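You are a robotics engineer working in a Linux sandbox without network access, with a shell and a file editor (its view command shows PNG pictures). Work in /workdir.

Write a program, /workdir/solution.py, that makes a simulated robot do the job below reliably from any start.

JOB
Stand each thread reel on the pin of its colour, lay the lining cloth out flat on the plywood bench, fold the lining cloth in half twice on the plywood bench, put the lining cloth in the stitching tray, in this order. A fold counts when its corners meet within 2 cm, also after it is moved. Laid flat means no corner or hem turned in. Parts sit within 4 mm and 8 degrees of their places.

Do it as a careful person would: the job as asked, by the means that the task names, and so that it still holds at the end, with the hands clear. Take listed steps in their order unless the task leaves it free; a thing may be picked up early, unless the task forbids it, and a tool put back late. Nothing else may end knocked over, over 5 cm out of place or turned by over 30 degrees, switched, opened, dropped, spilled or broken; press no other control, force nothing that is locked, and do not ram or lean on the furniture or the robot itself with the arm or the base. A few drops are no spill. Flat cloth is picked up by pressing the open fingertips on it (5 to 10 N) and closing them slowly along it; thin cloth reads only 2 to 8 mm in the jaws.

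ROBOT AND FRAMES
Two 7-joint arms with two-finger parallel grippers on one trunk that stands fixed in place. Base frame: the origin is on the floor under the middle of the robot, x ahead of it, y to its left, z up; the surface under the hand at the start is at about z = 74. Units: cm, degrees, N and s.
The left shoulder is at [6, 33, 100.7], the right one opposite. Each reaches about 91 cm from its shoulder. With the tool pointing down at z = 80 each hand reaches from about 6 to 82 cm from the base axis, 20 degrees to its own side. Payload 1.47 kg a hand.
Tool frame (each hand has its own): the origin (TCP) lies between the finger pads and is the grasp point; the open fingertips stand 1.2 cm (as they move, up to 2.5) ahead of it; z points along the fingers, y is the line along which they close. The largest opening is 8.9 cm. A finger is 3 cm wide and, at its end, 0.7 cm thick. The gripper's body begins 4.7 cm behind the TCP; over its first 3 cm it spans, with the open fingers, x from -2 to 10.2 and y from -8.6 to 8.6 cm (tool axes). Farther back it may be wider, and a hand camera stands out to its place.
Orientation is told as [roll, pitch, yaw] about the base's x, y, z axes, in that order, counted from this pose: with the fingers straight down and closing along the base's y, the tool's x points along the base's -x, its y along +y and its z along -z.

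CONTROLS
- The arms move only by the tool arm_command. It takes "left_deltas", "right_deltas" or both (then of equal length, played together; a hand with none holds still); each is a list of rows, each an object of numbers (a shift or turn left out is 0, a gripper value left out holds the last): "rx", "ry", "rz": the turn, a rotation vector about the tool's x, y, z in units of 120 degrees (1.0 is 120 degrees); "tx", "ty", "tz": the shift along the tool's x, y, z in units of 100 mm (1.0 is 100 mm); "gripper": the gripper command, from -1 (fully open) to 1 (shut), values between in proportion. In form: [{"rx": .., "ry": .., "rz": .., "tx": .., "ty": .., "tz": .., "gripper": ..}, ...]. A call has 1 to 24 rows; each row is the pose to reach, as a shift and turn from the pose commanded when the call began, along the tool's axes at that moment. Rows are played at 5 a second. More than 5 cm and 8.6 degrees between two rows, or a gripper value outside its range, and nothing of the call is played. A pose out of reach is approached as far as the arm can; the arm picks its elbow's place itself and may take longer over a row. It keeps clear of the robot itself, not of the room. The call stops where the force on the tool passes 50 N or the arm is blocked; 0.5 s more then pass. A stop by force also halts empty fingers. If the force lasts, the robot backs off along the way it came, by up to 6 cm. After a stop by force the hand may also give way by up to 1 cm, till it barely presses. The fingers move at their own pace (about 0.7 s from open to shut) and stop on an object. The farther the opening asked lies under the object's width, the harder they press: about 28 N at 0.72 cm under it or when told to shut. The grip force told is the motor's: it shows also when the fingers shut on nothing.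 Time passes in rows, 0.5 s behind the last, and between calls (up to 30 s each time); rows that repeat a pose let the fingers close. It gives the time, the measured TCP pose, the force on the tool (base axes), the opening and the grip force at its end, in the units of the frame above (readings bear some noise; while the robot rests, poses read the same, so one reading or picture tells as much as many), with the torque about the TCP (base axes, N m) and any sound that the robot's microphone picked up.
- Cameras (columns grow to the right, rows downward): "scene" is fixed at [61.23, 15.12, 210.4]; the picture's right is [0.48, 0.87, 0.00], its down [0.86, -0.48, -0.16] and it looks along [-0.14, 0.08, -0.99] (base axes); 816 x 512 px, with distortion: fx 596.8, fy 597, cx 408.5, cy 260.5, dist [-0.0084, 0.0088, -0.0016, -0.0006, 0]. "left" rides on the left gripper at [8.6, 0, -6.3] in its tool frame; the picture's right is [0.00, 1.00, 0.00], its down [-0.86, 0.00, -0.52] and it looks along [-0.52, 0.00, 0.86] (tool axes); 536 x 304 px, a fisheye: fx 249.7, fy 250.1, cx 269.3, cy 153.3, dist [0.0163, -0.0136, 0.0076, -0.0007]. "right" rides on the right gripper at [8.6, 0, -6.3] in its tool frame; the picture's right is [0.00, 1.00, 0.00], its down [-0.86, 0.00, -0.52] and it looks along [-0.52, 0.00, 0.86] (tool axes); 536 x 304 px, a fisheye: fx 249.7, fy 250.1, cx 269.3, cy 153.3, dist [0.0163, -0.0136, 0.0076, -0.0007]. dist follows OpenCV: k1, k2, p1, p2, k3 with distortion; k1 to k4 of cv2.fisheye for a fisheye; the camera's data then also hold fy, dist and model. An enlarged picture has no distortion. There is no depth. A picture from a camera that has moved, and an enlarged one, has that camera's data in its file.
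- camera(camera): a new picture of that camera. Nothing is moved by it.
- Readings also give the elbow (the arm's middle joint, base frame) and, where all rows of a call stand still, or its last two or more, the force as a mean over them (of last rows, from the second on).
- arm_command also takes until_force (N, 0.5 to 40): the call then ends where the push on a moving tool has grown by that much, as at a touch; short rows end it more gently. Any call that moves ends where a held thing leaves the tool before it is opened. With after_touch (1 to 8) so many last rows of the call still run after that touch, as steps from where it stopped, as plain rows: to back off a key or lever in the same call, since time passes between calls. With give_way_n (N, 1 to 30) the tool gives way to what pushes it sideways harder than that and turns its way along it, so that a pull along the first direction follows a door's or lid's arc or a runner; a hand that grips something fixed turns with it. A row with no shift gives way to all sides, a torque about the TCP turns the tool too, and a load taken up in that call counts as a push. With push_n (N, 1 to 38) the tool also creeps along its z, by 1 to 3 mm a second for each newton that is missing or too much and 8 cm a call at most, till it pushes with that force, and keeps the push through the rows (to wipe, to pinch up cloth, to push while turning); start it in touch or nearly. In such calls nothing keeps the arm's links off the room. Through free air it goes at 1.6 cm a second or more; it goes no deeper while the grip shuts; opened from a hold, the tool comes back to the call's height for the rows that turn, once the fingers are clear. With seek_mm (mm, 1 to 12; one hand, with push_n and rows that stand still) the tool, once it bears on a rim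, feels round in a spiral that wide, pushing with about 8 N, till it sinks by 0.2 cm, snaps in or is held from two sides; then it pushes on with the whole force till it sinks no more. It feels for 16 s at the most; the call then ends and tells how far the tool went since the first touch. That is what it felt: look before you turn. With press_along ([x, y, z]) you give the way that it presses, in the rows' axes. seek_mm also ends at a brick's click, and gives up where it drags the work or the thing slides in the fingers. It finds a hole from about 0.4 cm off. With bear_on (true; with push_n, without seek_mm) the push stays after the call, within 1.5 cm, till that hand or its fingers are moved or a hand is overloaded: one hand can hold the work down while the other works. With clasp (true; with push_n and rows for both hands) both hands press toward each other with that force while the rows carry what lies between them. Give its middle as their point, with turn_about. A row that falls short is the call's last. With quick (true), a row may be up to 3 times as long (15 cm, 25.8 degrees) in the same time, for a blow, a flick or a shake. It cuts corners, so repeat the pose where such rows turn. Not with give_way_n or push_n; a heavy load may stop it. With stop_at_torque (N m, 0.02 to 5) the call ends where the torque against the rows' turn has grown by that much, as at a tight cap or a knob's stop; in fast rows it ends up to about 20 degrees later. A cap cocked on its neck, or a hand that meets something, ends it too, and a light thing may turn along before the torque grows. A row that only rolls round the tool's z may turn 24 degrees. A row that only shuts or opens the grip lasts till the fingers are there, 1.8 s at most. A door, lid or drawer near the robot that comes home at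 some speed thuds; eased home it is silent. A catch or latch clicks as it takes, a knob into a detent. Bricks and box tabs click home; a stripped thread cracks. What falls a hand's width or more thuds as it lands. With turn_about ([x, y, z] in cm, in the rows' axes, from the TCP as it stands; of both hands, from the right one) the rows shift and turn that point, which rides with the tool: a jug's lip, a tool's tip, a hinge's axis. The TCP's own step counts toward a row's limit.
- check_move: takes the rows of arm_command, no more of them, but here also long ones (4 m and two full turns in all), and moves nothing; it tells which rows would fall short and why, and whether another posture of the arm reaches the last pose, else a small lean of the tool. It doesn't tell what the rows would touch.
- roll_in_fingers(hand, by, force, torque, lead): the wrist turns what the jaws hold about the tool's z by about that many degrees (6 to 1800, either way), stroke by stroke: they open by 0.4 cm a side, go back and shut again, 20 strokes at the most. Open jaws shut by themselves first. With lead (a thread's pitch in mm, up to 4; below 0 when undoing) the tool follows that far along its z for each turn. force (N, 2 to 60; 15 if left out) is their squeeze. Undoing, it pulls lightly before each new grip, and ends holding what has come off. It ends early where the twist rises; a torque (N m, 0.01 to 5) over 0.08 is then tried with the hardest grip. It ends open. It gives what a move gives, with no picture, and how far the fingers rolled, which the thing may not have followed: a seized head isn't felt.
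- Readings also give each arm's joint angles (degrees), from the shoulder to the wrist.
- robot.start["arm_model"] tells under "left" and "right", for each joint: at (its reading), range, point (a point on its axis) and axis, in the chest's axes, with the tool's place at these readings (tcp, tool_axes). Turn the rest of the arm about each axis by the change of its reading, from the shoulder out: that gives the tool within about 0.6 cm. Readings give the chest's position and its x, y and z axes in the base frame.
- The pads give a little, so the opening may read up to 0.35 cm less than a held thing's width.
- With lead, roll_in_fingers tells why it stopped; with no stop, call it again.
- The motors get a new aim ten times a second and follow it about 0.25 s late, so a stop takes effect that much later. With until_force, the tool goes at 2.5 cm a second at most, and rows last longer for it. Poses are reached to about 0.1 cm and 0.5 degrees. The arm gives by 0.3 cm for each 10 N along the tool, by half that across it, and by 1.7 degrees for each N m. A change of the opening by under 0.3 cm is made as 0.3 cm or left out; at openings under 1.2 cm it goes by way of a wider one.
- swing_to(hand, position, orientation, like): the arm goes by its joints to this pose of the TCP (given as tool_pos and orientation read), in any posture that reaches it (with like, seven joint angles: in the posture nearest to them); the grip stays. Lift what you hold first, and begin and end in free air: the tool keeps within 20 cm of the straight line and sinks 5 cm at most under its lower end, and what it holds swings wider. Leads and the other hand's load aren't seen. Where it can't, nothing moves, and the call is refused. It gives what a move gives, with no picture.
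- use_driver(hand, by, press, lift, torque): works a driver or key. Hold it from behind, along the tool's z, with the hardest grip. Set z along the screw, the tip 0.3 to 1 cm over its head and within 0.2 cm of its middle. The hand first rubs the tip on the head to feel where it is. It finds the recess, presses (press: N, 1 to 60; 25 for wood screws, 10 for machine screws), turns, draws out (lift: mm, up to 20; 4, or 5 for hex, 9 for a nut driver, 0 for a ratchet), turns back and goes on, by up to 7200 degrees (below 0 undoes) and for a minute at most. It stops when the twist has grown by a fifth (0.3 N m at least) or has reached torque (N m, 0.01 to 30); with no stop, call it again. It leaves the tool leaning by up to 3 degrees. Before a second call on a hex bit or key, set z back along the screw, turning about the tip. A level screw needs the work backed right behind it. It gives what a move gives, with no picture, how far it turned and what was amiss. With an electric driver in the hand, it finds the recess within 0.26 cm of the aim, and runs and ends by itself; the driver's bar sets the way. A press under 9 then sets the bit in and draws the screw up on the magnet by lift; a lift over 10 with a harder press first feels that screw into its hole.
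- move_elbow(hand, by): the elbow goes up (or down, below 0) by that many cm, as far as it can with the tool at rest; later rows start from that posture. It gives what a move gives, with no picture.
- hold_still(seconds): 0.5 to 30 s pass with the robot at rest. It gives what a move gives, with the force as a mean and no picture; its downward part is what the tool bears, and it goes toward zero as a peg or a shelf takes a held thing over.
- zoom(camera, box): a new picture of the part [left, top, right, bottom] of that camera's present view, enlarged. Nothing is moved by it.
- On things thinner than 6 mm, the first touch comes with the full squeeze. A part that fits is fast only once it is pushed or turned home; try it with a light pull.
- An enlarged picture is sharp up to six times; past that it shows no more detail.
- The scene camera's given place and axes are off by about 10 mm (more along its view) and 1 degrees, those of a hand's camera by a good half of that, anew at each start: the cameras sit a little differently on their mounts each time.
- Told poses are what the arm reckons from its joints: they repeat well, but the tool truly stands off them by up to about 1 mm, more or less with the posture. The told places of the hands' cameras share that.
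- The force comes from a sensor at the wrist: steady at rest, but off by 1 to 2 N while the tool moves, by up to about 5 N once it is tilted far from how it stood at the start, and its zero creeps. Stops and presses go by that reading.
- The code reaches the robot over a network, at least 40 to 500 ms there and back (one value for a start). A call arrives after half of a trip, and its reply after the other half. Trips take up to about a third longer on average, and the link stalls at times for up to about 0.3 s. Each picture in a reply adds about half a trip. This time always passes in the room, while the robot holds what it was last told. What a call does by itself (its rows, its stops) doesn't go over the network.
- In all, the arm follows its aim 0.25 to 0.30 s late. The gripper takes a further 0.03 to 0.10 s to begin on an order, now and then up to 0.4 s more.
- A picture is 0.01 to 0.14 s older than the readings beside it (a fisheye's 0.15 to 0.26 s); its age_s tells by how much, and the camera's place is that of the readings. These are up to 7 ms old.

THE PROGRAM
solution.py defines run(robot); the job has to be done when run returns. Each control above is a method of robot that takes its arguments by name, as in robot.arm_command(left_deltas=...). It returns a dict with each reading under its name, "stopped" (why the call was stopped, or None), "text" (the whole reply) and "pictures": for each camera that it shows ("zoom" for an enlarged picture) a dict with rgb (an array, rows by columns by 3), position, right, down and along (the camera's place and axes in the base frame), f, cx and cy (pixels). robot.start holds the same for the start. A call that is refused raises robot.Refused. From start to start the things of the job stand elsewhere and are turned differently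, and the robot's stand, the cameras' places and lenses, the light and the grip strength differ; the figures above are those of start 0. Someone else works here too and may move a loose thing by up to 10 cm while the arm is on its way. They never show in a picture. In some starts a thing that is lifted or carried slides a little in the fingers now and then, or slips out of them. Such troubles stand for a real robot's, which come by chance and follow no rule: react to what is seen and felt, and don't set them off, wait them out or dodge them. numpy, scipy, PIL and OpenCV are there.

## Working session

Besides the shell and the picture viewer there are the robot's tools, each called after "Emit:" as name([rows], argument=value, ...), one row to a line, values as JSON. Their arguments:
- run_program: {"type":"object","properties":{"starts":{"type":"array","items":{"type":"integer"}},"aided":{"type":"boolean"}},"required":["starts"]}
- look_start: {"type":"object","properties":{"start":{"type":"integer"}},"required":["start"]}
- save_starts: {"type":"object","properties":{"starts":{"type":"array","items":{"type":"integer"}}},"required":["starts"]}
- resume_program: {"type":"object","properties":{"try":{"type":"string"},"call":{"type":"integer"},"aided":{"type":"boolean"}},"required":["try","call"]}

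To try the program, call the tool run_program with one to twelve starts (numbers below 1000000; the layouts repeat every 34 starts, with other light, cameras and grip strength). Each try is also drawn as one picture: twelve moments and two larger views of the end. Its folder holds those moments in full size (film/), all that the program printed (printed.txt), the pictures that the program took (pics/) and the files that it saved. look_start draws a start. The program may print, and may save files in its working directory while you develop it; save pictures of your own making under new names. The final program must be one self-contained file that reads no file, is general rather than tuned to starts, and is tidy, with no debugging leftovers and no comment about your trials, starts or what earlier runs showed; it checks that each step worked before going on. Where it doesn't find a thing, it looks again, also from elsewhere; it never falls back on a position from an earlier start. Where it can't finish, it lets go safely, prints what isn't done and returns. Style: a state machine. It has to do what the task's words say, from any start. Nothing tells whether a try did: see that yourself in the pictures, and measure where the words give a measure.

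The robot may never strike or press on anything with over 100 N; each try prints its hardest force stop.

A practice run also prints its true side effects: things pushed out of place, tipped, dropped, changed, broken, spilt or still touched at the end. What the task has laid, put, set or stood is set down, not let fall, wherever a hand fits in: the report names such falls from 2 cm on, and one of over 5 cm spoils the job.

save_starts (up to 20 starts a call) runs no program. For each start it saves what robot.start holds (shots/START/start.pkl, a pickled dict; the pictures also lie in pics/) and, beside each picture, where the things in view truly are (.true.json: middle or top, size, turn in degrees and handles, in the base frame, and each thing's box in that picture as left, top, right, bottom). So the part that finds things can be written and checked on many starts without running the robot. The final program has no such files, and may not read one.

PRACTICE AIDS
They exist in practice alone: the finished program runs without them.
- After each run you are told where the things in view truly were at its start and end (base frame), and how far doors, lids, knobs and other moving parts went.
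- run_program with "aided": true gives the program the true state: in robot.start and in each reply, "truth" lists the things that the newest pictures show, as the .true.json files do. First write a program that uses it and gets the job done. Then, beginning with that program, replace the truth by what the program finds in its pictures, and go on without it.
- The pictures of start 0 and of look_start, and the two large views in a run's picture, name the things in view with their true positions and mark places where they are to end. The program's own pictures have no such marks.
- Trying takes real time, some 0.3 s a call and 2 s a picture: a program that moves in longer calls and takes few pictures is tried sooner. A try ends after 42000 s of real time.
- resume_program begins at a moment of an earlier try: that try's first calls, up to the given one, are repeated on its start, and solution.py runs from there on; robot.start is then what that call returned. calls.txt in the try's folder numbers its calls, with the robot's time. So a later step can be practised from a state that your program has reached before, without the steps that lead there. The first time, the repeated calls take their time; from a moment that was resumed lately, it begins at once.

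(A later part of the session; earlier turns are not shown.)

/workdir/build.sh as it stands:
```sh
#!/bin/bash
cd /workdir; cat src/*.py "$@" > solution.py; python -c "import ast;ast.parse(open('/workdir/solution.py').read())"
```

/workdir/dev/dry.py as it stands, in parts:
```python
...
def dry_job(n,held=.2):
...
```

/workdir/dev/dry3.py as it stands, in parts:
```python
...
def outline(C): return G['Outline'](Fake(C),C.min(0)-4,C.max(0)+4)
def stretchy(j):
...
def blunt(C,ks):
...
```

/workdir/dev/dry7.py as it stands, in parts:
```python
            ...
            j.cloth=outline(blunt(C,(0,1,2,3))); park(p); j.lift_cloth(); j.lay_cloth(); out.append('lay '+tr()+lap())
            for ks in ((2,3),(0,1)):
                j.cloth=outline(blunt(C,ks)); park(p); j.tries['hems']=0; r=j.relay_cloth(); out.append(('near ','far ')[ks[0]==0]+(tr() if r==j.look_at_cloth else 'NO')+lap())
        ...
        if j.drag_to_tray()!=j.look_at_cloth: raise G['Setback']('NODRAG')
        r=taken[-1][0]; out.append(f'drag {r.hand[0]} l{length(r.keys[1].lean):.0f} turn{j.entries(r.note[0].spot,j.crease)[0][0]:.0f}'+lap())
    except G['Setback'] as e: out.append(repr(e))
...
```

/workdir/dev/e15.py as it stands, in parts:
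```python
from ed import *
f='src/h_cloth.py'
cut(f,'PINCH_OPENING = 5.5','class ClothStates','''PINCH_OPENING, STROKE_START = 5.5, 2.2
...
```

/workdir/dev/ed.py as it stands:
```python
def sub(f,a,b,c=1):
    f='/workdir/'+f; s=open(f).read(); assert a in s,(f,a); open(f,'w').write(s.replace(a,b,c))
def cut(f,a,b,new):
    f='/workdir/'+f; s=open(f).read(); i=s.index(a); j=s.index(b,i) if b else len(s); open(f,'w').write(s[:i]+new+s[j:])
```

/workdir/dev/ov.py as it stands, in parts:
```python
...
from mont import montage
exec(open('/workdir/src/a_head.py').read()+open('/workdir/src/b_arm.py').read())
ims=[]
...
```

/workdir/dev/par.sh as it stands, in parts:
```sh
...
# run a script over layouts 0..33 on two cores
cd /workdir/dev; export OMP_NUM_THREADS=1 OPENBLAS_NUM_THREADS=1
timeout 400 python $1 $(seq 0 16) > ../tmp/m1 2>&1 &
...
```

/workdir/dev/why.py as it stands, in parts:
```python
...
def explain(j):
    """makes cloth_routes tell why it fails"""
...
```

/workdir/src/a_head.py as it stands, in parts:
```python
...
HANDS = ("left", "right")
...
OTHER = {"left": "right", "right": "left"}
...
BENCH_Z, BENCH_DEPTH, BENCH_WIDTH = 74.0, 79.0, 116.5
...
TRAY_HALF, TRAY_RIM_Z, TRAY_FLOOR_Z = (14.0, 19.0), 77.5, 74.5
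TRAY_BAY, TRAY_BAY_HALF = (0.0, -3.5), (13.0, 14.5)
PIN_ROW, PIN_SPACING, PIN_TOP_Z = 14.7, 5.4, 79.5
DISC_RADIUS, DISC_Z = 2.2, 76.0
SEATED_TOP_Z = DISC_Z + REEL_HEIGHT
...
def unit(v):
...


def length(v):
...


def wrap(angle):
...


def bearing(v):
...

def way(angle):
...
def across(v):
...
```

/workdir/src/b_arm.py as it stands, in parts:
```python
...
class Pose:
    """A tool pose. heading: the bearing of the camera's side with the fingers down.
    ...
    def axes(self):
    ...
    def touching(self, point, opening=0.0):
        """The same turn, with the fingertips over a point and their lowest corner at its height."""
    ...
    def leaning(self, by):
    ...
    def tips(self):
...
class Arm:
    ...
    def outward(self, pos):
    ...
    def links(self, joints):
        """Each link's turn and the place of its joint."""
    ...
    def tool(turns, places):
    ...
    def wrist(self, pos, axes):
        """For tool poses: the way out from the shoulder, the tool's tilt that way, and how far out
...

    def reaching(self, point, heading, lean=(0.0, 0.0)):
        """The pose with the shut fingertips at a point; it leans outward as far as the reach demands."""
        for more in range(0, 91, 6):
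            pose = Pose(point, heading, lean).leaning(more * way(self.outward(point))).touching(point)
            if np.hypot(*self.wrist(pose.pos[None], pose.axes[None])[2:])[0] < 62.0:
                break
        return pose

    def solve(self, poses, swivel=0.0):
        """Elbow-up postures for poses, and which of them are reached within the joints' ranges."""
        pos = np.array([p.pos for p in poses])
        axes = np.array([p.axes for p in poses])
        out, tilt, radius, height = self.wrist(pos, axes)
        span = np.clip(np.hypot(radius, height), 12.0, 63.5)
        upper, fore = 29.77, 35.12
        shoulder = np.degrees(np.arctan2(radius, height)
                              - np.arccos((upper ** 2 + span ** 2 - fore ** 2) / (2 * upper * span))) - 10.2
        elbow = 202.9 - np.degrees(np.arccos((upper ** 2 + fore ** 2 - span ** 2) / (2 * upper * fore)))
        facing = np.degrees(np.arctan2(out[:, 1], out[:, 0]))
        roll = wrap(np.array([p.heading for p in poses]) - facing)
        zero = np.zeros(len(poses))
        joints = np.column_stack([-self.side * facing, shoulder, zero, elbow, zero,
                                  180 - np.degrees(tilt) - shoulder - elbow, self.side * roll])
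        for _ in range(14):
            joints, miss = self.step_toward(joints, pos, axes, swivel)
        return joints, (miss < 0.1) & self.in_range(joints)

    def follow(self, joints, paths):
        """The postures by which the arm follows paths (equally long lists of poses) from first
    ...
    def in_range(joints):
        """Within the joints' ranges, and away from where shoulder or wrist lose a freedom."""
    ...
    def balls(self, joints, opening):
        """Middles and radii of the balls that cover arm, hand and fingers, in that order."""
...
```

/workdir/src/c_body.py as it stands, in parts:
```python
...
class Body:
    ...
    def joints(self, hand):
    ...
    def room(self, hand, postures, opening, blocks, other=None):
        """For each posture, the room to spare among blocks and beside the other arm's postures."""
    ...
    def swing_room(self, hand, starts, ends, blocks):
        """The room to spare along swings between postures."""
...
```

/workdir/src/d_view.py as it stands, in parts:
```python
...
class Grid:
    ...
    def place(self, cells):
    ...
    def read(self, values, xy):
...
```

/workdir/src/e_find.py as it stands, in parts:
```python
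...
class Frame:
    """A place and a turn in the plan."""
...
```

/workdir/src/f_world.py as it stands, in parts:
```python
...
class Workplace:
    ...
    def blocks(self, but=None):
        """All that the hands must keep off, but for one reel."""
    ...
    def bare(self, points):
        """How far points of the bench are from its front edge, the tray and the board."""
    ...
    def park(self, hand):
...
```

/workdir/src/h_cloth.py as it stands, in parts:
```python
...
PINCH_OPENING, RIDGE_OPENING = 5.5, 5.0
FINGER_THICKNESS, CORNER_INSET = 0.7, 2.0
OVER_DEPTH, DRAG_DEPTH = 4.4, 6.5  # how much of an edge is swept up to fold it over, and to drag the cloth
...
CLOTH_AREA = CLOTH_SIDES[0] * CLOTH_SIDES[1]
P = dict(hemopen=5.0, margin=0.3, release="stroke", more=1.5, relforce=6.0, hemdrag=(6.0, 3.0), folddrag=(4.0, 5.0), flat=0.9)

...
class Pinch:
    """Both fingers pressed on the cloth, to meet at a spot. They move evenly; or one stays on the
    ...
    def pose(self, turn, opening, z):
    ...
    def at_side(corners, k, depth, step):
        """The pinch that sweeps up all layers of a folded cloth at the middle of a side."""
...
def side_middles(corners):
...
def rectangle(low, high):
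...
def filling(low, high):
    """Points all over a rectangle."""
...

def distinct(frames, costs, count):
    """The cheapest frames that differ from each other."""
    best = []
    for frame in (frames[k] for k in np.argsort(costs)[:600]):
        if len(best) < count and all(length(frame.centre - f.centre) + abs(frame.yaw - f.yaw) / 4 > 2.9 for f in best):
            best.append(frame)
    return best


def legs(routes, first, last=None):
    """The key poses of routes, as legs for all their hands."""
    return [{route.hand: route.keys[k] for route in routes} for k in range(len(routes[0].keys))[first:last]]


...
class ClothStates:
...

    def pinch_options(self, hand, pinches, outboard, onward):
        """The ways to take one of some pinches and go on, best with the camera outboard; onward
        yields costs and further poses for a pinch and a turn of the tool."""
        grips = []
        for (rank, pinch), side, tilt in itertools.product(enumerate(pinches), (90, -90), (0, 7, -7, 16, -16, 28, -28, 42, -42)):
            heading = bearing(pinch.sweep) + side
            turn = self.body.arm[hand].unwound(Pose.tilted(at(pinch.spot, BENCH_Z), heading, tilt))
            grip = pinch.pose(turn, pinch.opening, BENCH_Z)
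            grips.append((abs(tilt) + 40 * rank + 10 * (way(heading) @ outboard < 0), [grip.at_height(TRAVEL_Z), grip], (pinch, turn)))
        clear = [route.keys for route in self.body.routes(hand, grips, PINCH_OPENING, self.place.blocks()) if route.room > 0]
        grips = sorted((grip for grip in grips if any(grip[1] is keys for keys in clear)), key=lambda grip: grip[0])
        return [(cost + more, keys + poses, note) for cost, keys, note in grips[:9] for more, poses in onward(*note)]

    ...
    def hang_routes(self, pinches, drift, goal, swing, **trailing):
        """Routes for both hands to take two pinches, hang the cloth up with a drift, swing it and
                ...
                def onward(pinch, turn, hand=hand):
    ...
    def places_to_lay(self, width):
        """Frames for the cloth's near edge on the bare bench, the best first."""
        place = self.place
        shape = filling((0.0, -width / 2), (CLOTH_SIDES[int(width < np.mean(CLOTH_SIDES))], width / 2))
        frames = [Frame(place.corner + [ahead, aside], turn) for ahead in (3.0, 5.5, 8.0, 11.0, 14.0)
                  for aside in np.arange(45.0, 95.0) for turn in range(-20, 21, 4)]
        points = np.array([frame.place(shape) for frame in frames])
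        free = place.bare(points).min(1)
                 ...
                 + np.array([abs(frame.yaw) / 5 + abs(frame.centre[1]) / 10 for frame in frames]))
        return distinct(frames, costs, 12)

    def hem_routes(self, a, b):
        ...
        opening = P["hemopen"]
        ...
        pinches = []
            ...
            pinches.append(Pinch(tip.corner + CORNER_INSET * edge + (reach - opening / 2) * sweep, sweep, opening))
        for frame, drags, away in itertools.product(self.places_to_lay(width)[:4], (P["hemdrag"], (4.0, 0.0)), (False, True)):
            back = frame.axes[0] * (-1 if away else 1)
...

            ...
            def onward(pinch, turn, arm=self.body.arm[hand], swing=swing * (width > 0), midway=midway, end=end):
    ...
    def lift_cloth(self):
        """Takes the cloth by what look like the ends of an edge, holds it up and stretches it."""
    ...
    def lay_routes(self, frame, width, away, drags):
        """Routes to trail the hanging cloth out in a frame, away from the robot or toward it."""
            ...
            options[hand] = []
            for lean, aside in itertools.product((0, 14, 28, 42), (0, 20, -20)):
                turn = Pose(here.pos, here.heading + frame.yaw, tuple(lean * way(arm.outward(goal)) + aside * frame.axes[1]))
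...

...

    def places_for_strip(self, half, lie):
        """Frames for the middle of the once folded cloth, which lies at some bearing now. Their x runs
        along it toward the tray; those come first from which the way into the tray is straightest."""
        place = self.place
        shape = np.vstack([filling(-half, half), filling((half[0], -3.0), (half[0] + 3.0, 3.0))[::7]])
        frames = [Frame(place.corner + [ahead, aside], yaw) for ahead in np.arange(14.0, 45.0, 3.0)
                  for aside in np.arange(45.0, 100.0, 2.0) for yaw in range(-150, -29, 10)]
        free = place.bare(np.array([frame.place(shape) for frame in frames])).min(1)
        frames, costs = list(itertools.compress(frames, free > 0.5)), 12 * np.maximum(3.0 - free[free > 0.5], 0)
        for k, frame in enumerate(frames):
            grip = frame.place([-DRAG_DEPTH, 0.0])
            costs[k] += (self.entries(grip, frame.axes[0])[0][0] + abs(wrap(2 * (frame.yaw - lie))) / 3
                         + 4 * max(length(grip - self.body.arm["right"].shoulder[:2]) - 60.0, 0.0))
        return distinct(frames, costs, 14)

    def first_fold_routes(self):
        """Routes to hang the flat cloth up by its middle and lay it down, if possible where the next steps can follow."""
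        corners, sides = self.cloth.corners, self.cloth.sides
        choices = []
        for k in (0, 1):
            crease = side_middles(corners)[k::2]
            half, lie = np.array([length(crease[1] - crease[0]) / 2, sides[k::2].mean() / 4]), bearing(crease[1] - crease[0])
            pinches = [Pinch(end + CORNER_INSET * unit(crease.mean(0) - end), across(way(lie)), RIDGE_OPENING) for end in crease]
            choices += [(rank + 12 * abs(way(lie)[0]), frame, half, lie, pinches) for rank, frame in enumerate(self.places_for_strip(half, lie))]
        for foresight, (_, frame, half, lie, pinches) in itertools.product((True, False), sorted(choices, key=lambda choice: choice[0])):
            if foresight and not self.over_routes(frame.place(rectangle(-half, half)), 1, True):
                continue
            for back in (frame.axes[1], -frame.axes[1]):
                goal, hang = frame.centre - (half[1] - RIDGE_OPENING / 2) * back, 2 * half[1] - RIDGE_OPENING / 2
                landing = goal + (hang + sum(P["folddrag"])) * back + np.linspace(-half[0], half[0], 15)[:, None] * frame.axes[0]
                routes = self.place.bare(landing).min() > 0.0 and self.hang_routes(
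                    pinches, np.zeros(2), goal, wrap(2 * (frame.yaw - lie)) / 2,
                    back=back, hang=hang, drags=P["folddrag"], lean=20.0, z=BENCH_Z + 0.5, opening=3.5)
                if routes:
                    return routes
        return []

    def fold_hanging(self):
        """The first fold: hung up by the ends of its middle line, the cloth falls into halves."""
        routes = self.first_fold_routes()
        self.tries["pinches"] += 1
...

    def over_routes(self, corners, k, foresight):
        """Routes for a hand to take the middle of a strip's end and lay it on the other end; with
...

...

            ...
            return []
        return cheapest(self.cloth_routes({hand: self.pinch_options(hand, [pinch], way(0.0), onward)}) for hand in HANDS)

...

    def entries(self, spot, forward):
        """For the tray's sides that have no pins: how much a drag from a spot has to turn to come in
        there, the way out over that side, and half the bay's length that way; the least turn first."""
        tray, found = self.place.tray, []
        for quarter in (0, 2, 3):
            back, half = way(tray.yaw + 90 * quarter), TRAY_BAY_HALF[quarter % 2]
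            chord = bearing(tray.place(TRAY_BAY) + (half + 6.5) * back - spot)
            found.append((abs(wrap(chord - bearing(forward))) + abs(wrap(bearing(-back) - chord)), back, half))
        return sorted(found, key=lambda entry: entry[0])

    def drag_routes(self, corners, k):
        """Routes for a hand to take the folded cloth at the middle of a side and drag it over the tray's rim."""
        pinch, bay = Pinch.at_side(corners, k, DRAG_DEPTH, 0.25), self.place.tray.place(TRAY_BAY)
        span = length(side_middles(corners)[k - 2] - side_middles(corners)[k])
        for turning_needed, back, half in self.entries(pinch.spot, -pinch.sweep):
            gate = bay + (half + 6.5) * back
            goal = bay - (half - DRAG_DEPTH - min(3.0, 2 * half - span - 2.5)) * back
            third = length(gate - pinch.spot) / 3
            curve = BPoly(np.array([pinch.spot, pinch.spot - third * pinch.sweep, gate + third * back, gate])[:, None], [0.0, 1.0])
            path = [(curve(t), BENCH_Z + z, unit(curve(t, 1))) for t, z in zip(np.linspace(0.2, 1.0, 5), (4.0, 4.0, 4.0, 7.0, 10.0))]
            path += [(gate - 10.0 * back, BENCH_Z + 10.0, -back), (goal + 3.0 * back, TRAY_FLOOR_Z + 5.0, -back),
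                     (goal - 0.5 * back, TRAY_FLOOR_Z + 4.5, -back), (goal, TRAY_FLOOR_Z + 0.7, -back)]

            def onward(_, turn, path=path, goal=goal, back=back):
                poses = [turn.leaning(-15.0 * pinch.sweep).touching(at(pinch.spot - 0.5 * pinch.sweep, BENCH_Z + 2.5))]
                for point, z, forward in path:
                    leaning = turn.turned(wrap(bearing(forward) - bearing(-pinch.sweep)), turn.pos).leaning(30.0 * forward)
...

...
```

```bash
cd /workdir && python - <<'EOF'
import sys,re; sys.path.insert(0,'/workdir/dev')
from ed import *
cut('src/h_cloth.py','    def entries(self','            def onward(_, turn, path','''    def entries(self, spot, forward):
        """For the tray's sides: how much a drag from a spot has to turn to come in there, the way out
        over that side, the point outside it to come by, and the side's number; the least turn first."""
        tray, found = self.place.tray, []
        for quarter in range(4):
            back = way(tray.yaw + 90 * quarter)
            gate = tray.place(TRAY_BAY) + (BAY_TO_OUTSIDE[quarter] + 5.5) * back
            chord = bearing(gate - spot)
            turn = abs(wrap(chord - bearing(forward))) + abs(wrap(bearing(-back) - chord))
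            found.append((turn + P["overreels"] * (quarter == 1), back, gate, quarter))
        return sorted(found, key=lambda entry: entry[0])

    def drag_routes(self, corners, k):
        """Routes for a hand to take the folded cloth at the middle of a side and drag it over the tray's rim."""
        pinch, bay = Pinch.at_side(corners, k, DRAG_DEPTH, 0.25), self.place.tray.place(TRAY_BAY)
        span = length(side_middles(corners)[k - 2] - side_middles(corners)[k])
        for turning_needed, back, gate, quarter in self.entries(pinch.spot, -pinch.sweep):
            half, over = TRAY_BAY_HALF[quarter % 2], (SEATED_TOP_Z if quarter == 1 else TRAY_RIM_Z) + 6.5
            goal = bay - (half - DRAG_DEPTH - min(3.0, 2 * half - span - 2.5)) * back
            third = length(gate - pinch.spot) / 3
            curve = BPoly(np.array([pinch.spot, pinch.spot - third * pinch.sweep, gate + third * back, gate])[:, None], [0.0, 1.0])
            path = [(curve(t), BENCH_Z + z, unit(curve(t, 1))) for t, z in zip(np.linspace(0.2, 1.0, 5), (4.0, 4.0, 4.0, 7.0, 10.0))]
            path += [(gate - 7.0 * back, over, -back), (bay + (half - 3.5) * back, over, -back), (goal + 3.0 * back, TRAY_FLOOR_Z + 5.0, -back),
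                     (goal - 0.5 * back, TRAY_FLOOR_Z + 4.5, -back), (goal, TRAY_FLOOR_Z + 0.7, -back)]

''')
sub('src/a_head.py','PIN_ROW, PIN','BAY_TO_OUTSIDE = (14.0, 22.5, 14.0, 15.5)  # the second is over the pins\nPIN_ROW, PIN')
sub('src/h_cloth.py','flat=0.9)','flat=0.9, overreels=20.0)')
sub('src/h_cloth.py','self.places_to_lay(width)[:4], (P["hemdrag"], (4.0, 0.0)), (False, True))','self.places_to_lay(width), (P["hemdrag"], (4.0, 0.0)), (False, True))')
EOF
./build.sh exp/dbg.py && cd dev && (timeout 280 python dry7.py $(seq 0 2 33) > /tmp/a.txt 2>&1 & timeout 280 python dry7.py $(seq 1 2 33) > /tmp/b.txt 2>&1; wait; cat /tmp/a.txt /tmp/b.txt | sort -n | cut -c1-300)
```

```text
0 | lane [28. 43.]/0 free 0.7,-1.7 | lay dir180 run36 l[20, 0](4s) | near dir176 run47 l[28, 0](3s) | far NO(1s) | f1 dir-170 run29 l[26, 26](2s) at[37. 39.] | f2 l l1(0s) | drag l l2 turn17(0s)
1 | lane [28. 14.]/0 free 3.4,0.8 | lay dir180 run54 l[0, 20](5s) | near dir180 run47 l[0, 16](1s) | far NO(7s) | f1 dir-120 run27 l[34, 20](12s) at[52.  8.] | f2 r l7(1s) | drag l l16 turn98(1s)
2 | lane [30.  4.]/8 free 1.4,-1.4 | lay dir-172 run50 l[0, 20](4s) | near dir-172 run48 l[0, 0](1s) | far dir8 run42 l[7, 16](2s) | f1 dir-160 run29 l[20, 21](6s) at[45.  4.] | f2 l l1(1s) | drag r l2 turn15(0s)
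3 | lane [34. 11.]/8 free 2.4,-0.7 | lay dir8 run50 l[40, 20](2s) | near dir-172 run48 l[0, 0](1s) | far NO(2s) | Setback('NOFOLD1')
4 | lane [30. 18.]/4 free 2.4,-0.6 | lay dir0 run46 l[28, 20](2s) | near dir-176 run48 l[0, 7](1s) | far NO(5s) | f1 dir-180 run29 l[20, 20](1s) at[66. 20.] | f2 l l1(0s) | drag l l2 turn4(0s)
5 | lane [34.  8.]/16 free 2.6,0.4 | lay dir16 run46 l[28, 20](2s) | near dir-164 run42 l[0, 0](2s) | far NO(1s) | f1 dir-150 run29 l[20, 21](7s) at[43.  7.] | f2 l l1(1s) | drag r l16 turn41(0s)
6 | lane [28. 11.]/0 free 6.7,3.8 | lay dir180 run50 l[0, 20](4s) | near dir180 run47 l[0, 7](1s) | far NO(7s) | Setback('NOFOLD1')
7 | lane [31.  6.]/-4 free 3.4,0.4 | lay dir-176 run35 l[0, 20](6s) | near dir176 run47 l[0, 28](1s) | far NO(7s) | f1 dir-180 run29 l[20, 21](3s) at[52.  5.] | f2 l l1(1s) | drag l l2 turn6(0s)
8 | lane [28. 10.]/0 free 1.7,-0.6 | lay dir4 run45 l[14, 20](4s) | near dir180 run47 l[0, 7](1s) | far dir-8 run42 l[0, 16](6s) | f1 dir-180 run29 l[21, 20](7s) at[69.  8.] | f2 l l16(0s) | drag l l28 turn35(0s)
9 | lane [30.  6.]/0 free 4.9,2.5 | lay dir-4 run49 l[14, 20](2s) | near dir180 run47 l[0, 0](1s) | far dir0 run42 l[0, 16](1s) | f1 dir-170 run29 l[20, 21](2s) at[48.  4.] | f2 l l1(1s) | drag r l2 turn6(0s)
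10 | lane [28. 13.]/0 free 4.2,2.2 | lay dir8 run50 l[14, 20](4s) | near dir180 run47 l[0, 16](1s) | far NO(6s) | Setback('NOFOLD1')
11 | lane [31. 15.]/4 free 2.4,-0.3 | lay dir4 run45 l[14, 20](2s) | near dir-176 run48 l[0, 0](2s) | far NO(7s) | Setback('NOFOLD1')
12 | lane [30.  7.]/8 free 2.5,-0.4 | lay dir-172 run50 l[0, 20](3s) | near dir-172 run48 l[0, 0](1s) | far dir0 run42 l[28, 7](4s) | f1 dir-160 run29 l[20, 21](6s) at[45.  9.] | f2 l l1(1s) | drag r l2 turn67(0s)
13 | lane [30. 16.]/0 free 5.0,2.4 | lay dir0 run46 l[14, 20](2s) | near dir180 run48 l[0, 0](2s) | far dir0 run47 l[7, 16](2s) | f1 dir-180 run29 l[20, 20](8s) at[51. 16.] | f2 l l1(0s) | drag l l2 turn8(0s)
14 | lane [30. 17.]/4 free 1.4,-0.9 | lay dir8 run46 l[28, 20](3s) | near dir-176 run48 l[0, 7](2s) | far dir-4 run47 l[28, 16](5s) | Setback('NOFOLD1')
15 | lane [28.  4.]/0 free 3.5,1.3 | lay dir180 run54 l[0, 20](4s) | near dir180 run47 l[0, 28](1s) | far NO(10s) | f1 dir-180 run29 l[20, 21](16s) at[52.  5.] | f2 l l1(1s) | drag l l2 turn28(0s)
16 | lane [28. 11.]/0 free 1.8,-1.0 | lay dir-4 run45 l[14, 20](3s) | near dir180 run47 l[0, 7](1s) | far dir-4 run42 l[16, 7](4s) | f1 dir-170 run29 l[26, 20](8s) at[69. 10.] | f2 l l28(0s) | drag r l42 turn50(1s)
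17 | lane [28. 10.]/0 free 2.6,-0.2 | lay dir4 run45 l[14, 20](4s) | near dir180 run47 l[0, 7](2s) | far NO(7s) | f1 dir170 run29 l[21, 20](6s) at[51. 10.] | f2 l l1(1s) | drag l l2 turn25(0s)
18 | lane [30.  8.]/4 free 1.4,-1.4 | lay dir0 run46 l[0, 20](3s) | near dir-176 run48 l[0, 0](2s) | far dir0 run42 l[7, 16](2s) | f1 dir-160 run29 l[34, 20](3s) at[66.  9.] | f2 l l28(0s) | drag r l42 turn47(0s)
19 | lane [30. 18.]/0 free 4.8,2.0 | lay dir180 run54 l[0, 20](5s) | near dir180 run47 l[0, 0](1s) | far dir0 run42 l[16, 16](3s) | Setback('NOFOLD1')
20 | lane [28.  9.]/0 free 3.0,2.0 | lay dir180 run54 l[0, 20](3s) | near dir180 run47 l[0, 7](1s) | far dir0 run42 l[7, 16](2s) | f1 dir-180 run29 l[20, 21](2s) at[54.  9.] | f2 l l1(0s) | drag l l7 turn24(0s)
21 | lane [30. 18.]/4 free 3.0,0.0 | lay dir8 run46 l[28, 20](2s) | near dir-176 run48 l[0, 7](2s) | far NO(4s) | Setback('NOFOLD1')
22 | lane [30.  5.]/0 free 4.0,2.7 | lay dir180 run54 l[0, 0](4s) | near dir180 run47 l[0, 0](1s) | far dir0 run42 l[7, 16](2s) | f1 dir0 run29 l[21, 26](9s) at[45.  0.] | f2 l l1(1s) | drag r l2 turn27(0s)
23 | lane [34.  4.]/4 free 1.4,-1.4 | lay dir-176 run50 l[0, 20](4s) | near dir-176 run47 l[0, 28](2s) | far NO(5s) | f1 dir-170 run29 l[21, 26](2s) at[58.  5.] | f2 l l7(1s) | drag r l2 turn35(0s)
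24 | lane [30.  8.]/4 free 3.1,1.9 | lay dir-176 run50 l[0, 20](3s) | near dir-176 run48 l[0, 0](1s) | far NO(4s) | f1 dir-160 run29 l[20, 21](2s) at[45.  8.] | f2 l l1(1s) | drag r l2 turn5(0s)
```

```bash
cd /workdir/dev && cat > /tmp/t2.py <<'EOF'
import sys; sys.path.insert(0,'/workdir/dev')
from dry7 import *
for n in map(int,sys.argv[1:]):
    m,j,p,C=dry_job(n,.3); C=C[:,:2]; j.cloth=outline(C); park(p); print('==',n,p.tray,p.corner)
    fs=j.places_for_strip(np.array([18.5,10.75]),bearing(C[1]-C[0])); print([(*f.centre.round(),f.yaw) for f in fs])
    explain(j); h=np.array([18.5,10.75])
    hr=j.hang_routes; cnt=[0]
    def hang(pinches,drift,goal,swing,**k):
        cnt[0]+=1
        if cnt[0]>3: raise KeyError
        print('  HANG',goal.round(),round(swing),k['back'].round(1)); return hr(pinches,drift,goal,swing,**k)
    j.hang_routes=hang
    ov=j.over_routes
    def over(c,k,f):
        print('  OVER',c.mean(0).round()); r=ov(c,k,f); return r
    j.over_routes=over
    try: j.first_fold_routes()
    except KeyError: pass
EOF
python /tmp/t2.py 10 2>&1 | cut -c1-260 | head -60
```

```text
== 10 Frame(centre=array([ 53.4, -29. ]), yaw=-71.0) [ 20.   -57.55]
[(np.float64(37.0), np.float64(9.0), -80), (np.float64(40.0), np.float64(9.0), -80), (np.float64(37.0), np.float64(13.0), -80), (np.float64(37.0), np.float64(7.0), -90), (np.float64(34.0), np.float64(13.0), -90), (np.float64(40.0), np.float64(7.0), -90), (np.f
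  OVER [40.  9.]
    | left ok 2 | FOUND
    | right ok 16 | FOUND
    | left ok 10 | FOUND
    | right ok 12 | FOUND
  HANG [32.  8.] 10 [1.  0.2]
    | left ok 14 | right ok 9 | apart -4.0 leg 4 | 
    | right ok 2 | left fails leg 7 at [34. 25. 79.] reach 1 range 0 [  0. -19.  20. 174. -43.  14. 161.] room 8.5 | 
  OVER [37. 11.]
    | left ok 2 | FOUND
    | right ok 16 | FOUND
    | left ok 8 | FOUND
    | right ok 12 | FOUND
  HANG [29. 10.] 10 [1.  0.2]
    | left ok 11 | right ok 7 | apart -4.2 leg 3 | 
    | right ok 2 | left fails leg 7 at [31. 26. 79.] reach 1 range 0 [ 13. -23.  16. 175. -43.  28. 167.] room 6.9 | 
  OVER [37.  7.]
    | left ok 2 | FOUND
    | right ok 16 | FOUND
    | left ok 9 | FOUND
    | right ok 9 | FOUND
  HANG [29.  6.] 10 [1.  0.2]
    | left ok 12 | right ok 8 | apart -4.7 leg 3 | 
    | right ok 1 | left fails leg 6 at [33. 24. 80.] reach 1 range 0 [  1. -24.  25. 179. -13.   7. 139.] room 6.4 | 
  OVER [34. 11.]
    | left fails leg 13 at [ 52. -34.  79.] reach 0 range 1 [48. 78. 10. 31. 22. 50. 55.] room 3.5 | 
    | right ok 16 | FOUND
    | left ok 7 | FOUND
    | right ok 9 | FOUND
```

```bash
cd /workdir/dev && cat > /tmp/t3.py <<'EOF'
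import sys; sys.path.insert(0,'/workdir/dev')
from dry7 import *
for n in map(int,sys.argv[1:]):
    m,j,p,C=dry_job(n,.3); C=C[:,:2]; stretchy(j); print('==',n,p.corner)
    j.cloth=outline(blunt(C,(0,1,2,3))); park(p); j.lift_cloth(); body=j.body
    print({h:(body.pose(h).pos.round(),round(body.pose(h).heading),np.round(body.pose(h).lean),body.joints(h).round()) for h in HANDS})
    def routes(options,**how):
        counts=G['leg_counts'](itertools.chain(*options.values())); ends=np.cumsum([0,*counts]); s=[]; ok={}
        for h,oo in options.items():
            arm=body.arm[h]; post,_=arm.follow(np.tile(body.joints(h),(len(oo),1)),[G['between'](x[1],counts) for x in oo])
            pos=np.array([[p.pos for p in [x[1][0]]+G['between'](x[1],counts)] for x in oo])
            tcp=arm.tool(*arm.links(post.reshape(-1,7)))[0].reshape(pos.shape)
            good=(length(tcp-pos)<.3); rng=arm.in_range(post); room=body.room(h,post,5.5,j.place.blocks())
            def far(m): return np.where(m.all(1),ends[-1]+1,np.argmin(m,1))
            f=np.minimum(np.minimum(far(good),far(rng)),far(room>0)); b=f.argmax(); ok[h]=post[f>ends[-1]]
            if f[b]>ends[-1]: s.append(f'{h} ok {len(ok[h])}')
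            else: i=f[b]; s.append(f'{h} fails leg {np.searchsorted(ends,i)} at {pos[b,i].round()} reach {good[b,i]:d} range {rng[b,i]:d} {post[b,i].round()} room {room[b,i]:.1f}')
        if all(len(v) for v in ok.values()):
            A=[G['apart'](body.arm['left'].balls(a,5.5),body.arm['right'].balls(b,5.5)) for a in ok['left'][:25] for b in ok['right'][:25]]
            a=max(A,key=min); s.append(f'apart {a.min():.1f} leg {np.searchsorted(ends,a.argmin())}')
        print('   ',*s,sep=' | ')
    j.cloth_routes=routes
    for f in j.places_to_lay(37.1)[:2]: j.lay_routes(f,32.,True,(6.,3.))
EOF
python /tmp/t3.py 1 3 4 10 11 13 20 2>&1 | cut -c1-260 | head -60
```

```text
== 1 [ 20.   -57.55]
{'left': (array([ 52.,  29., 124.]), 90, array([ 0., -0.]), array([  6.,   9.,  -0.,  58.,   0., 113.,  95.])), 'right': (array([ 51.,  -0., 125.]), -90, array([15., 11.]), array([ 29.,  11.,   9.,  62.,  -2.,  89., 127.]))}
    | right ok 2 | left fails leg 2 at [ 24.  29. 120.] reach 1 range 1 [ 11. -44.   9. 113. -10. 115. 104.] room -2.0
    | right ok 1 | left fails leg 2 at [ 24.  30. 120.] reach 1 range 1 [ 11. -45.  10. 115. -11. 115. 104.] room -2.4
== 3 [ 20.   -57.55]
{'left': (array([ 57.,  29., 125.]), 90, array([12., -1.]), array([ 15.,   7., -13.,  65.,   2.,  96.,  93.])), 'right': (array([ 57.,  -0., 125.]), 90, array([20., 13.]), array([ 31.,  15.,   2.,  60.,  -1.,  81., -57.]))}
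    | right ok 1 | left fails leg 2 at [ 21.  25. 119.] reach 1 range 1 [ 24. -41.  11. 113.  -9. 120. 126.] room -0.3
    | right ok 2 | left fails leg 2 at [ 25.  27. 120.] reach 1 range 1 [ 23. -42.   6. 112. -11. 114. 116.] room -0.8
== 4 [ 25.   -52.55]
{'left': (array([ 54.,  35., 124.]), 90, array([6., 0.]), array([ 15.,   7., -19.,  63.,   3., 104.,  86.])), 'right': (array([ 53.,   5., 125.]), 90, array([23., 19.]), array([ 38.,   8.,   1.,  72.,   0.,  70., -51.]))}
    | right ok 2 | left fails leg 2 at [ 26.  34. 120.] reach 1 range 1 [ 17. -47.  -8. 115.  -6. 110. 102.] room -2.2
    | right ok 3 | left fails leg 2 at [ 25.  35. 120.] reach 1 range 1 [ 20. -47.  -1. 116. -18. 114. 103.] room -2.3
== 10 [ 20.   -57.55]
{'left': (array([ 52.,  28., 125.]), 90, array([ 6., -1.]), array([  7.,   2.,  -0.,  70.,   0., 103.,  97.])), 'right': (array([ 51.,  -1., 125.]), -90, array([15., 10.]), array([ 28.,   9.,   9.,  64.,  -2.,  88., 126.]))}
    | right fails leg 8 at [70. -3. 91.] reach 0 range 1 [ 25.  66.   4.  24.  -3.  90. 116.] room 6.1 | left fails leg 2 at [ 28.  29. 120.] reach 1 range 1 [  8. -42.   1. 112.   1. 108.  99.] room -1.0
    | right ok 1 | left fails leg 2 at [ 27.  29. 120.] reach 1 range 1 [  8. -43.   1. 113.   1. 108.  99.] room -1.3
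== 11 [ 20.   -57.55]
{'left': (array([ 55.,  32., 124.]), 90, array([ 6., -0.]), array([ 18.,   8., -19.,  62.,   3., 105.,  90.])), 'right': (array([ 54.,   2., 125.]), 90, array([19., 14.]), array([ 36.,  12.,  -0.,  63.,   0.,  80., -54.]))}
    | right ok 3 | left fails leg 2 at [ 23.  30. 120.] reach 1 range 1 [ 26. -45.   4. 115. -14. 118. 116.] room -1.3
    | right ok 3 | left fails leg 2 at [ 23.  30. 120.] reach 1 range 1 [ 25. -45.   3. 114. -14. 117. 115.] room -1.3
== 13 [ 25.   -52.55]
{'left': (array([ 54.,  31., 124.]), -90, array([ 6., -0.]), array([ 30.,   8., -32.,  63.,   5., 104., -91.])), 'right': (array([ 54.,   1., 125.]), -90, array([19., 14.]), array([ 45.,  10., -12.,  66.,   3.,  80., 124.]))}
    | right fails leg 7 at [72.  1. 78.] reach 0 range 1 [ 35.  78.  -9.  26.  -9.  73. 125.] room 3.1 | left fails leg 2 at [ 20.  32. 119.] reach 1 range 1 [ 38. -50.   1. 118. -18. 123. -60.] room -1.4
    | right fails leg 6 at [68. -2. 77.] reach 1 range 1 [ 33.  60. -11.  58.  11.  63. 112.] room -0.4 | left fails leg 2 at [ 21.  30. 120.] reach 1 range 1 [ 39. -47.   0. 116. -17. 122. -58.] room -0.2
== 20 [ 25.   -57.55]
{'left': (array([ 52.,  24., 125.]), 90, array([ 6., -1.]), array([ 11.,   3.,   0.,  68.,   0., 103., 101.])), 'right': (array([ 51.,  -5., 125.]), -90, array([15., 10.]), array([ 24.,   4.,   8.,  71.,  -1.,  87., 122.]))}
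    | right ok 1 | left fails leg 2 at [ 24.  24. 120.] reach 1 range 1 [ 17. -40.  12. 111.  -7. 115. 114.] room -0.6
    | right ok 2 | left fails leg 2 at [ 24.  26. 120.] reach 1 range 1 [ 17. -42.  12. 113. -10. 114. 108.] room -1.3
```

```bash
cd /workdir && python - <<'EOF'
import sys,re; sys.path.insert(0,'/workdir/dev')
from ed import *
cut('src/b_arm.py','    def reaching(self','    def solve(self','''    def reaching(self, point, heading, lean=(0.0, 0.0)):
        """The pose with the shut fingertips at a point; it leans outward or inward as far as the reach demands."""
        for more in sorted(range(-60, 91, 6), key=abs):
            pose = Pose(point, heading, lean).leaning(more * way(self.outward(point))).touching(point)
            radius, height = self.wrist(pose.pos[None], pose.axes[None])[2:]
            if radius[0] > 23.0 and np.hypot(radius, height)[0] < 62.0:
                break
        return pose

''')
cut('src/h_cloth.py','def distinct(','def legs(','''def distinct(frames, costs, count):
    """The numbers of the cheapest frames that differ from each other."""
    best = []
    for k in np.argsort(costs)[:600]:
        if len(best) < count and all(length(frames[k].centre - frames[b].centre) + abs(frames[k].yaw - frames[b].yaw) / 4 > 3.2 for b in best):
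            best.append(k)
    return best


''')
sub('src/h_cloth.py','return distinct(frames, costs, 12)','return [frames[k] for k in distinct(frames, costs, 12)]')
sub('src/h_cloth.py','itertools.product((0, 14, 28, 42), (0, 20, -20))','itertools.product((0, 14, 28, 42, 56), (0, 20, -20))')
sub('src/h_cloth.py','def pinch_options(self, hand, pinches, outboard, onward):','def pinch_options(self, hand, pinches, outboard, onward, most_tilt=42):')
sub('src/h_cloth.py','''        for (rank, pinch), side, tilt in itertools.product(enumerate(pinches), (90, -90), (0, 7, -7, 16, -16, 28, -28, 42, -42)):
''','''        tilts = [tilt for tilt in (0, 7, -7, 16, -16, 28, -28, 42, -42) if abs(tilt) <= most_tilt]
        for (rank, pinch), side, tilt in itertools.product(enumerate(pinches), (90, -90), tilts):
''')
sub('src/h_cloth.py','[pinch], way(0.0), onward)','[pinch], way(0.0), onward, 16)',2)
cut('src/h_cloth.py','    def places_for_strip','    def fold_hanging','''    def places_for_strip(self, half, lie):
        """Yields costs, frames and trailing ways for the once folded cloth, whose fold has some bearing now.
        A frame's x runs along it toward the tray. Cheap is what is handy and leads straight into the tray."""
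        place = self.place
        shape = np.vstack([filling(-half, half), [(half[0] + 3.0, -2.0), (half[0] + 3.0, 2.0)]])
        frames = [Frame(place.corner + [ahead, aside], yaw) for ahead in np.arange(14.0, 45.0, 2.5)
                  for aside in np.arange(45.0, 100.0, 1.5) for yaw in range(-130, -49, 8)]
        free = place.bare(np.array([frame.place(shape) for frame in frames])).min(1)
        frames, costs = list(itertools.compress(frames, free > 0.3)), 10 * np.maximum(2.5 - free[free > 0.3], 0)
        costs += [self.entries(frame.place([-DRAG_DEPTH, 0.0]), frame.axes[0])[0][0] / 2 + abs(wrap(2 * (frame.yaw - lie))) / 6
                  for frame in frames]
        shoulders = [self.body.arm[hand].shoulder[:2] for hand in HANDS]
        costs += [2 * max(length(frame.place([-DRAG_DEPTH, 0.0]) - shoulders[1]) - 64.0, 0.0) for frame in frames]
        for side in (1, -1):
            wrists = np.array([frame.place([(end * (half[0] - CORNER_INSET), -side * (half[1] + 6.5)) for end in (-1, 1)]) for frame in frames])
            reach = length(wrists.reshape(-1, 2, 2) - shoulders)
            landing = np.array([frame.place(filling((-half[0], side * half[1]), (half[0], side * (half[1] + 9.0)))) for frame in frames])
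            total = (costs + (8 * np.maximum(29.0 - reach, 0) + 3 * np.maximum(reach - 67.0, 0)).sum(1)
                     + 10 * np.maximum(1.0 - place.bare(landing.reshape(-1, 225, 2)).min(1), 0))
            yield from ((total[k], frames[k], side * frames[k].axes[1]) for k in distinct(frames, total, 10))

    def first_fold_routes(self):
        """Routes to hang the flat cloth up by its middle and lay it down, if possible where the next steps can follow."""
        corners, sides = self.cloth.corners, self.cloth.sides
        choices = []
        for k in (0, 1):
            crease = side_middles(corners)[k::2]
            half, lie = np.array([length(crease[1] - crease[0]) / 2, sides[k::2].mean() / 4]), bearing(crease[1] - crease[0])
            pinches = [Pinch(end + CORNER_INSET * unit(crease.mean(0) - end), across(way(lie)), RIDGE_OPENING) for end in crease]
            choices += [(cost + 60 * abs(way(lie)[0]), frame, back, half, lie, pinches) for cost, frame, back in self.places_for_strip(half, lie)]
        choices.sort(key=lambda choice: choice[0])
        for foresight, (_, frame, back, half, lie, pinches) in itertools.product((True, False), choices):
            if not foresight or self.over_routes(frame.place(rectangle(-half, half)), 1, True):
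                routes = self.hang_routes(pinches, np.zeros(2), frame.centre - (half[1] - RIDGE_OPENING / 2) * back,
                                          wrap(2 * (frame.yaw - lie)) / 2, back=back, hang=2 * half[1] - RIDGE_OPENING / 2,
                                          drags=P["folddrag"], lean=20.0, z=BENCH_Z + 0.5, opening=3.5)
                if routes:
                    return routes
        return []

''')
sub('dev/dry7.py',"for ks in ((2,3),(0,1)):","for ks in ((2,3),(0,1))[:int(os.environ.get('HEMS',2))]:")
sub('dev/dry7.py',"turn{j.entries(r.note[0].spot,j.crease)[0][0]:.0f}'","turn{j.entries(r.note[0].spot,j.crease)[0][0]:.0f} top{max(k.tips[2] for k in r.keys[2:-1]):.0f} sw{r.keys[-1].heading-r.keys[0].heading:.0f}'")
EOF
./build.sh exp/dbg.py && cd dev && export HEMS=1 && (timeout 500 python dry7.py $(seq 0 2 33) > /tmp/a.txt 2>&1 & timeout 500 python dry7.py $(seq 1 2 33) > /tmp/b.txt 2>&1; wait; cat /tmp/a.txt /tmp/b.txt | sort -n | sed 's/| lane[^|]*//' | cut -c1-300)
```

```text
0 | lay dir180 run36 l[20, 0](5s) | near dir176 run47 l[28, 0](3s) | f1 dir-180 run29 l[34, 20](2s) at[39. 43.] | f2 l l1(0s) | drag l l2 turn27 top84 sw27(0s)
1 | lay dir0 run54 l[20, 0](4s) | near dir180 run47 l[0, 16](2s) | f1 dir0 run29 l[20, 20](2s) at[42. 14.] | f2 l l1(0s) | drag l l2 turn67 top84 sw52(0s)
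2 | lay dir8 run50 l[27, 0](2s) | near dir-172 run48 l[0, 0](2s) | f1 dir0 run29 l[21, 20](2s) at[46.  6.] | f2 l l1(0s) | drag r l2 turn31 top84 sw31(0s)
3 | lay dir8 run50 l[28, 0](3s) | near dir-172 run48 l[0, 0](2s) | f1 dir8 run29 l[20, 20](2s) at[44. 13.] | f2 l l1(1s) | drag r l2 turn34 top88 sw14(0s)
4 | lay dir4 run50 l[28, 0](2s) | near dir-176 run48 l[0, 7](1s) | f1 dir-172 run29 l[20, 20](1s) at[61. 21.] | f2 l l1(0s) | drag l l2 turn14 top84 sw-12(0s)
5 | lay dir16 run50 l[28, 0](2s) | near dir-164 run42 l[0, 0](2s) | f1 dir8 run29 l[20, 20](2s) at[44. 10.] | f2 l l1(1s) | drag r l16 turn56 top89 sw36(0s)
6 | lay dir0 run50 l[14, 0](3s) | near dir180 run47 l[0, 7](1s) | f1 dir0 run29 l[20, 20](2s) at[42. 13.] | f2 l l1(0s) | drag l l2 turn21 top84 sw8(0s)
7 | lay dir-172 run36 l[0, 20](9s) | near dir176 run47 l[0, 28](2s) | f1 dir172 run29 l[20, 21](2s) at[52.  6.] | f2 l l1(1s) | drag l l2 turn2 top84 sw2(0s)
8 | lay dir0 run50 l[0, 0](3s) | near dir180 run47 l[0, 7](1s) | f1 dir0 run29 l[20, 20](2s) at[46. 11.] | f2 l l1(1s) | drag r l2 turn76 top84 sw55(0s)
9 | lay dir0 run54 l[14, 20](2s) | near dir180 run47 l[0, 0](1s) | f1 dir8 run29 l[20, 20](2s) at[49.  5.] | f2 l l1(1s) | drag r l2 turn8 top84 sw8(0s)
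10 | lay dir0 run50 l[18, 0](3s) | near dir180 run47 l[0, 16](2s) | f1 dir0 run29 l[20, 20](2s) at[42. 10.] | f2 l l1(0s) | drag l l2 turn19 top84 sw19(0s)
11 | lay dir4 run50 l[14, 0](3s) | near dir-176 run48 l[0, 0](2s) | f1 dir0 run29 l[20, 20](2s) at[42. 16.] | f2 l l1(0s) | drag l l2 turn40 top84 sw33(0s)
12 | lay dir8 run46 l[14, 0](2s) | near dir-172 run48 l[0, 0](1s) | f1 dir0 run29 l[26, 20](3s) at[46.  7.] | f2 l l1(0s) | drag r l2 turn79 top84 sw79(0s)
13 | lay dir0 run50 l[14, 0](2s) | near dir180 run48 l[0, 0](2s) | f1 dir0 run29 l[20, 20](1s) at[46. 15.] | f2 l l1(0s) | drag l l2 turn11 top84 sw6(0s)
14 | lay dir4 run50 l[28, 0](3s) | near dir-176 run48 l[0, 7](1s) | f1 dir0 run29 l[26, 20](2s) at[46. 12.] | f2 l l1(0s) | drag r l2 turn47 top84 sw47(0s)
15 | lay dir0 run50 l[20, 0](2s) | near dir180 run47 l[0, 28](1s) | f1 dir8 run29 l[20, 26](3s) at[44.  6.] | f2 r l1(1s) | drag l l2 turn5 top84 sw-5(0s)
16 | lay dir0 run50 l[14, 0](2s) | near dir180 run47 l[0, 7](1s) | f1 dir0 run29 l[20, 20](1s) at[46. 12.] | f2 l l1(1s) | drag r l7 turn90 top89 sw52(0s)
17 | lay dir0 run50 l[0, 0](4s) | near dir180 run47 l[0, 7](2s) | f1 dir0 run29 l[20, 20](2s) at[46. 11.] | f2 l l1(0s) | drag l l2 turn9 top84 sw9(0s)
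18 | lay dir4 run50 l[20, 14](2s) | near dir-176 run48 l[0, 0](2s) | f1 dir0 run29 l[20, 20](3s) at[46.  8.] | f2 l l1(1s) | drag r l2 turn100 top88 sw63(0s)
19 | lay dir0 run54 l[30, 0](3s) | near dir180 run47 l[0, 0](2s) | f1 dir0 run29 l[20, 20](2s) at[46. 15.] | f2 l l1(0s) | drag l l2 turn22 top84 sw22(0s)
20 | lay dir0 run54 l[0, 20](2s) | near dir180 run47 l[0, 7](2s) | f1 dir-180 run29 l[20, 20](2s) at[56.  8.] | f2 l l1(0s) | drag l l7 turn17 top85 sw-17(0s)
21 | lay dir4 run50 l[28, 0](2s) | near dir-176 run48 l[0, 7](1s) | f1 dir0 run29 l[21, 20](2s) at[46. 15.] | f2 l l1(0s) | drag l l2 turn51 top84 sw41(0s)
22 | lay dir0 run54 l[14, 20](3s) | near dir180 run47 l[0, 0](1s) | f1 dir0 run29 l[20, 20](2s) at[46.  6.] | f2 l l1(0s) | drag r l2 turn31 top84 sw21(0s)
23 | lay dir-176 run50 l[0, 20](6s) | near dir-176 run47 l[0, 28](2s) | f1 dir-180 run29 l[20, 21](2s) at[59.  4.] | f2 l l1(0s) | drag r l7 turn25 top85 sw-25(0s)
24 | lay dir16 run50 l[28, 0](3s) | near dir-176 run48 l[0, 0](2s) | f1 dir-172 run29 l[20, 21](2s) at[52.  6.] | f2 l l1(1s) | drag r l2 turn13 top84 sw12(0s)
25 | lay dir0 run50 l[0, 20](3s) | near dir180 run47 l[0, 0](2s) | f1 dir-180 run29 l[26, 20](2s) at[62.  0.] | f2 l l16(0s) | drag r l7 turn10 top85 sw-10(0s)
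26 | lay dir0 run54 l[20, 0](2s) | near dir180 run47 l[0, 16](1s) | f1 dir0 run29 l[26, 20](1s) at[44. 16.] | f2 l l1(0s) | drag l l7 turn63 top85 sw52(0s)
27 | lay dir0 run50 l[0, 0](3s) | near dir180 run47 l[7, 7](2s) | f1 dir-180 run29 l[21, 21](1s) at[57. 12.] | f2 l l1(0s) | drag l l7 turn8 top85 sw-1(0s)
28 | lay dir0 run50 l[14, 0](3s) | near dir180 run48 l[0, 16](2s) | f1 dir0 run29 l[20, 20](4s) at[42. 18.] | f2 l l1(1s) | drag r l7 turn97 top89 sw76(1s)
29 | lay dir-4 run50 l[14, 0](3s) | near dir176 run47 l[0, 0](2s) | f1 dir0 run29 l[26, 20](2s) at[41. 11.] | f2 l l1(0s) | drag r l2 turn63 top84 sw50(0s)
30 | lay dir4 run50 l[28, 0](2s) | near dir-176 run48 l[0, 0](2s) | f1 dir-172 run29 l[20, 20](1s) at[56. 21.] | f2 l l1(1s) | drag l l2 turn14 top84 sw-14(0s)
31 | lay dir0 run50 l[20, 31](3s) | near dir180 run47 l[0, 28](2s) | f1 dir-180 run29 l[20, 21](3s) at[52.  3.] | NoWay('no clear way for the left arm')
32 | lay dir4 run50 l[42, 0](2s) | near dir-176 run42 l[0, 0](3s) | f1 dir148 run29 l[21, 20](5s) at[69. 32.] | f2 l l7(0s) | drag l l7 turn81 top89 sw39(0s)
33 | lay dir0 run54 l[30, 0](3s) | near dir180 run47 l[0, 0](1s) | f1 dir-180 run29 l[20, 20](2s) at[62. 15.] | f2 l l1(0s) | drag l l2 turn15 top84 sw-15(0s)
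```

```bash
cd /workdir/dev && cat > /tmp/t4.py <<'EOF'
import sys,runpy,traceback; sys.path.insert(0,'/workdir/dev')
import dry7
from dry7 import *
B=G['Body']; tv=B.travel
def travel(s,route,blocks):
    try: return tv(s,route,blocks)
    except G['NoWay']:
        h=route.hand; print('from',s.joints(h).round(),s.pose(h).pos.round(),'to',route.postures[0].round(),route.keys[0].pos.round(),'other',s.pose(OTHER[h]).pos.round())
        print(s.swing_room(h,s.joints(h)[None],route.postures[:1],blocks).round(1)); raise
B.travel=travel
src=open('/workdir/dev/dry7.py').read().split("if __name__=='__main__':")[1]
exec('if 1:'+src)
EOF
HEMS=1 python /tmp/t4.py 31 2>&1 | cut -c1-300
```

```text
from [ 147.   43. -125.  156.   56.   42.   71.] [41. 20. 91.] to [-59. -46.  36. 140.  25.  81. -41.] [ 36.  38. 101.] other [ 41. -14.  91.]
[[  1.7  -3.4  -7.5 -10.7 -11.4 -10.9 -10.4  -9.1  -6.4  -2.9  -1.3  -0.8  -0.1   0.    0.9   2.6   4.1]]
31 | lane [30.  4.]/0 free 3.6,1.4 | lay dir0 run50 l[20, 31](4s) | near dir180 run47 l[0, 28](1s) | f1 dir-180 run29 l[20, 21](3s) at[52.  3.] | NoWay('no clear way for the left arm')
```

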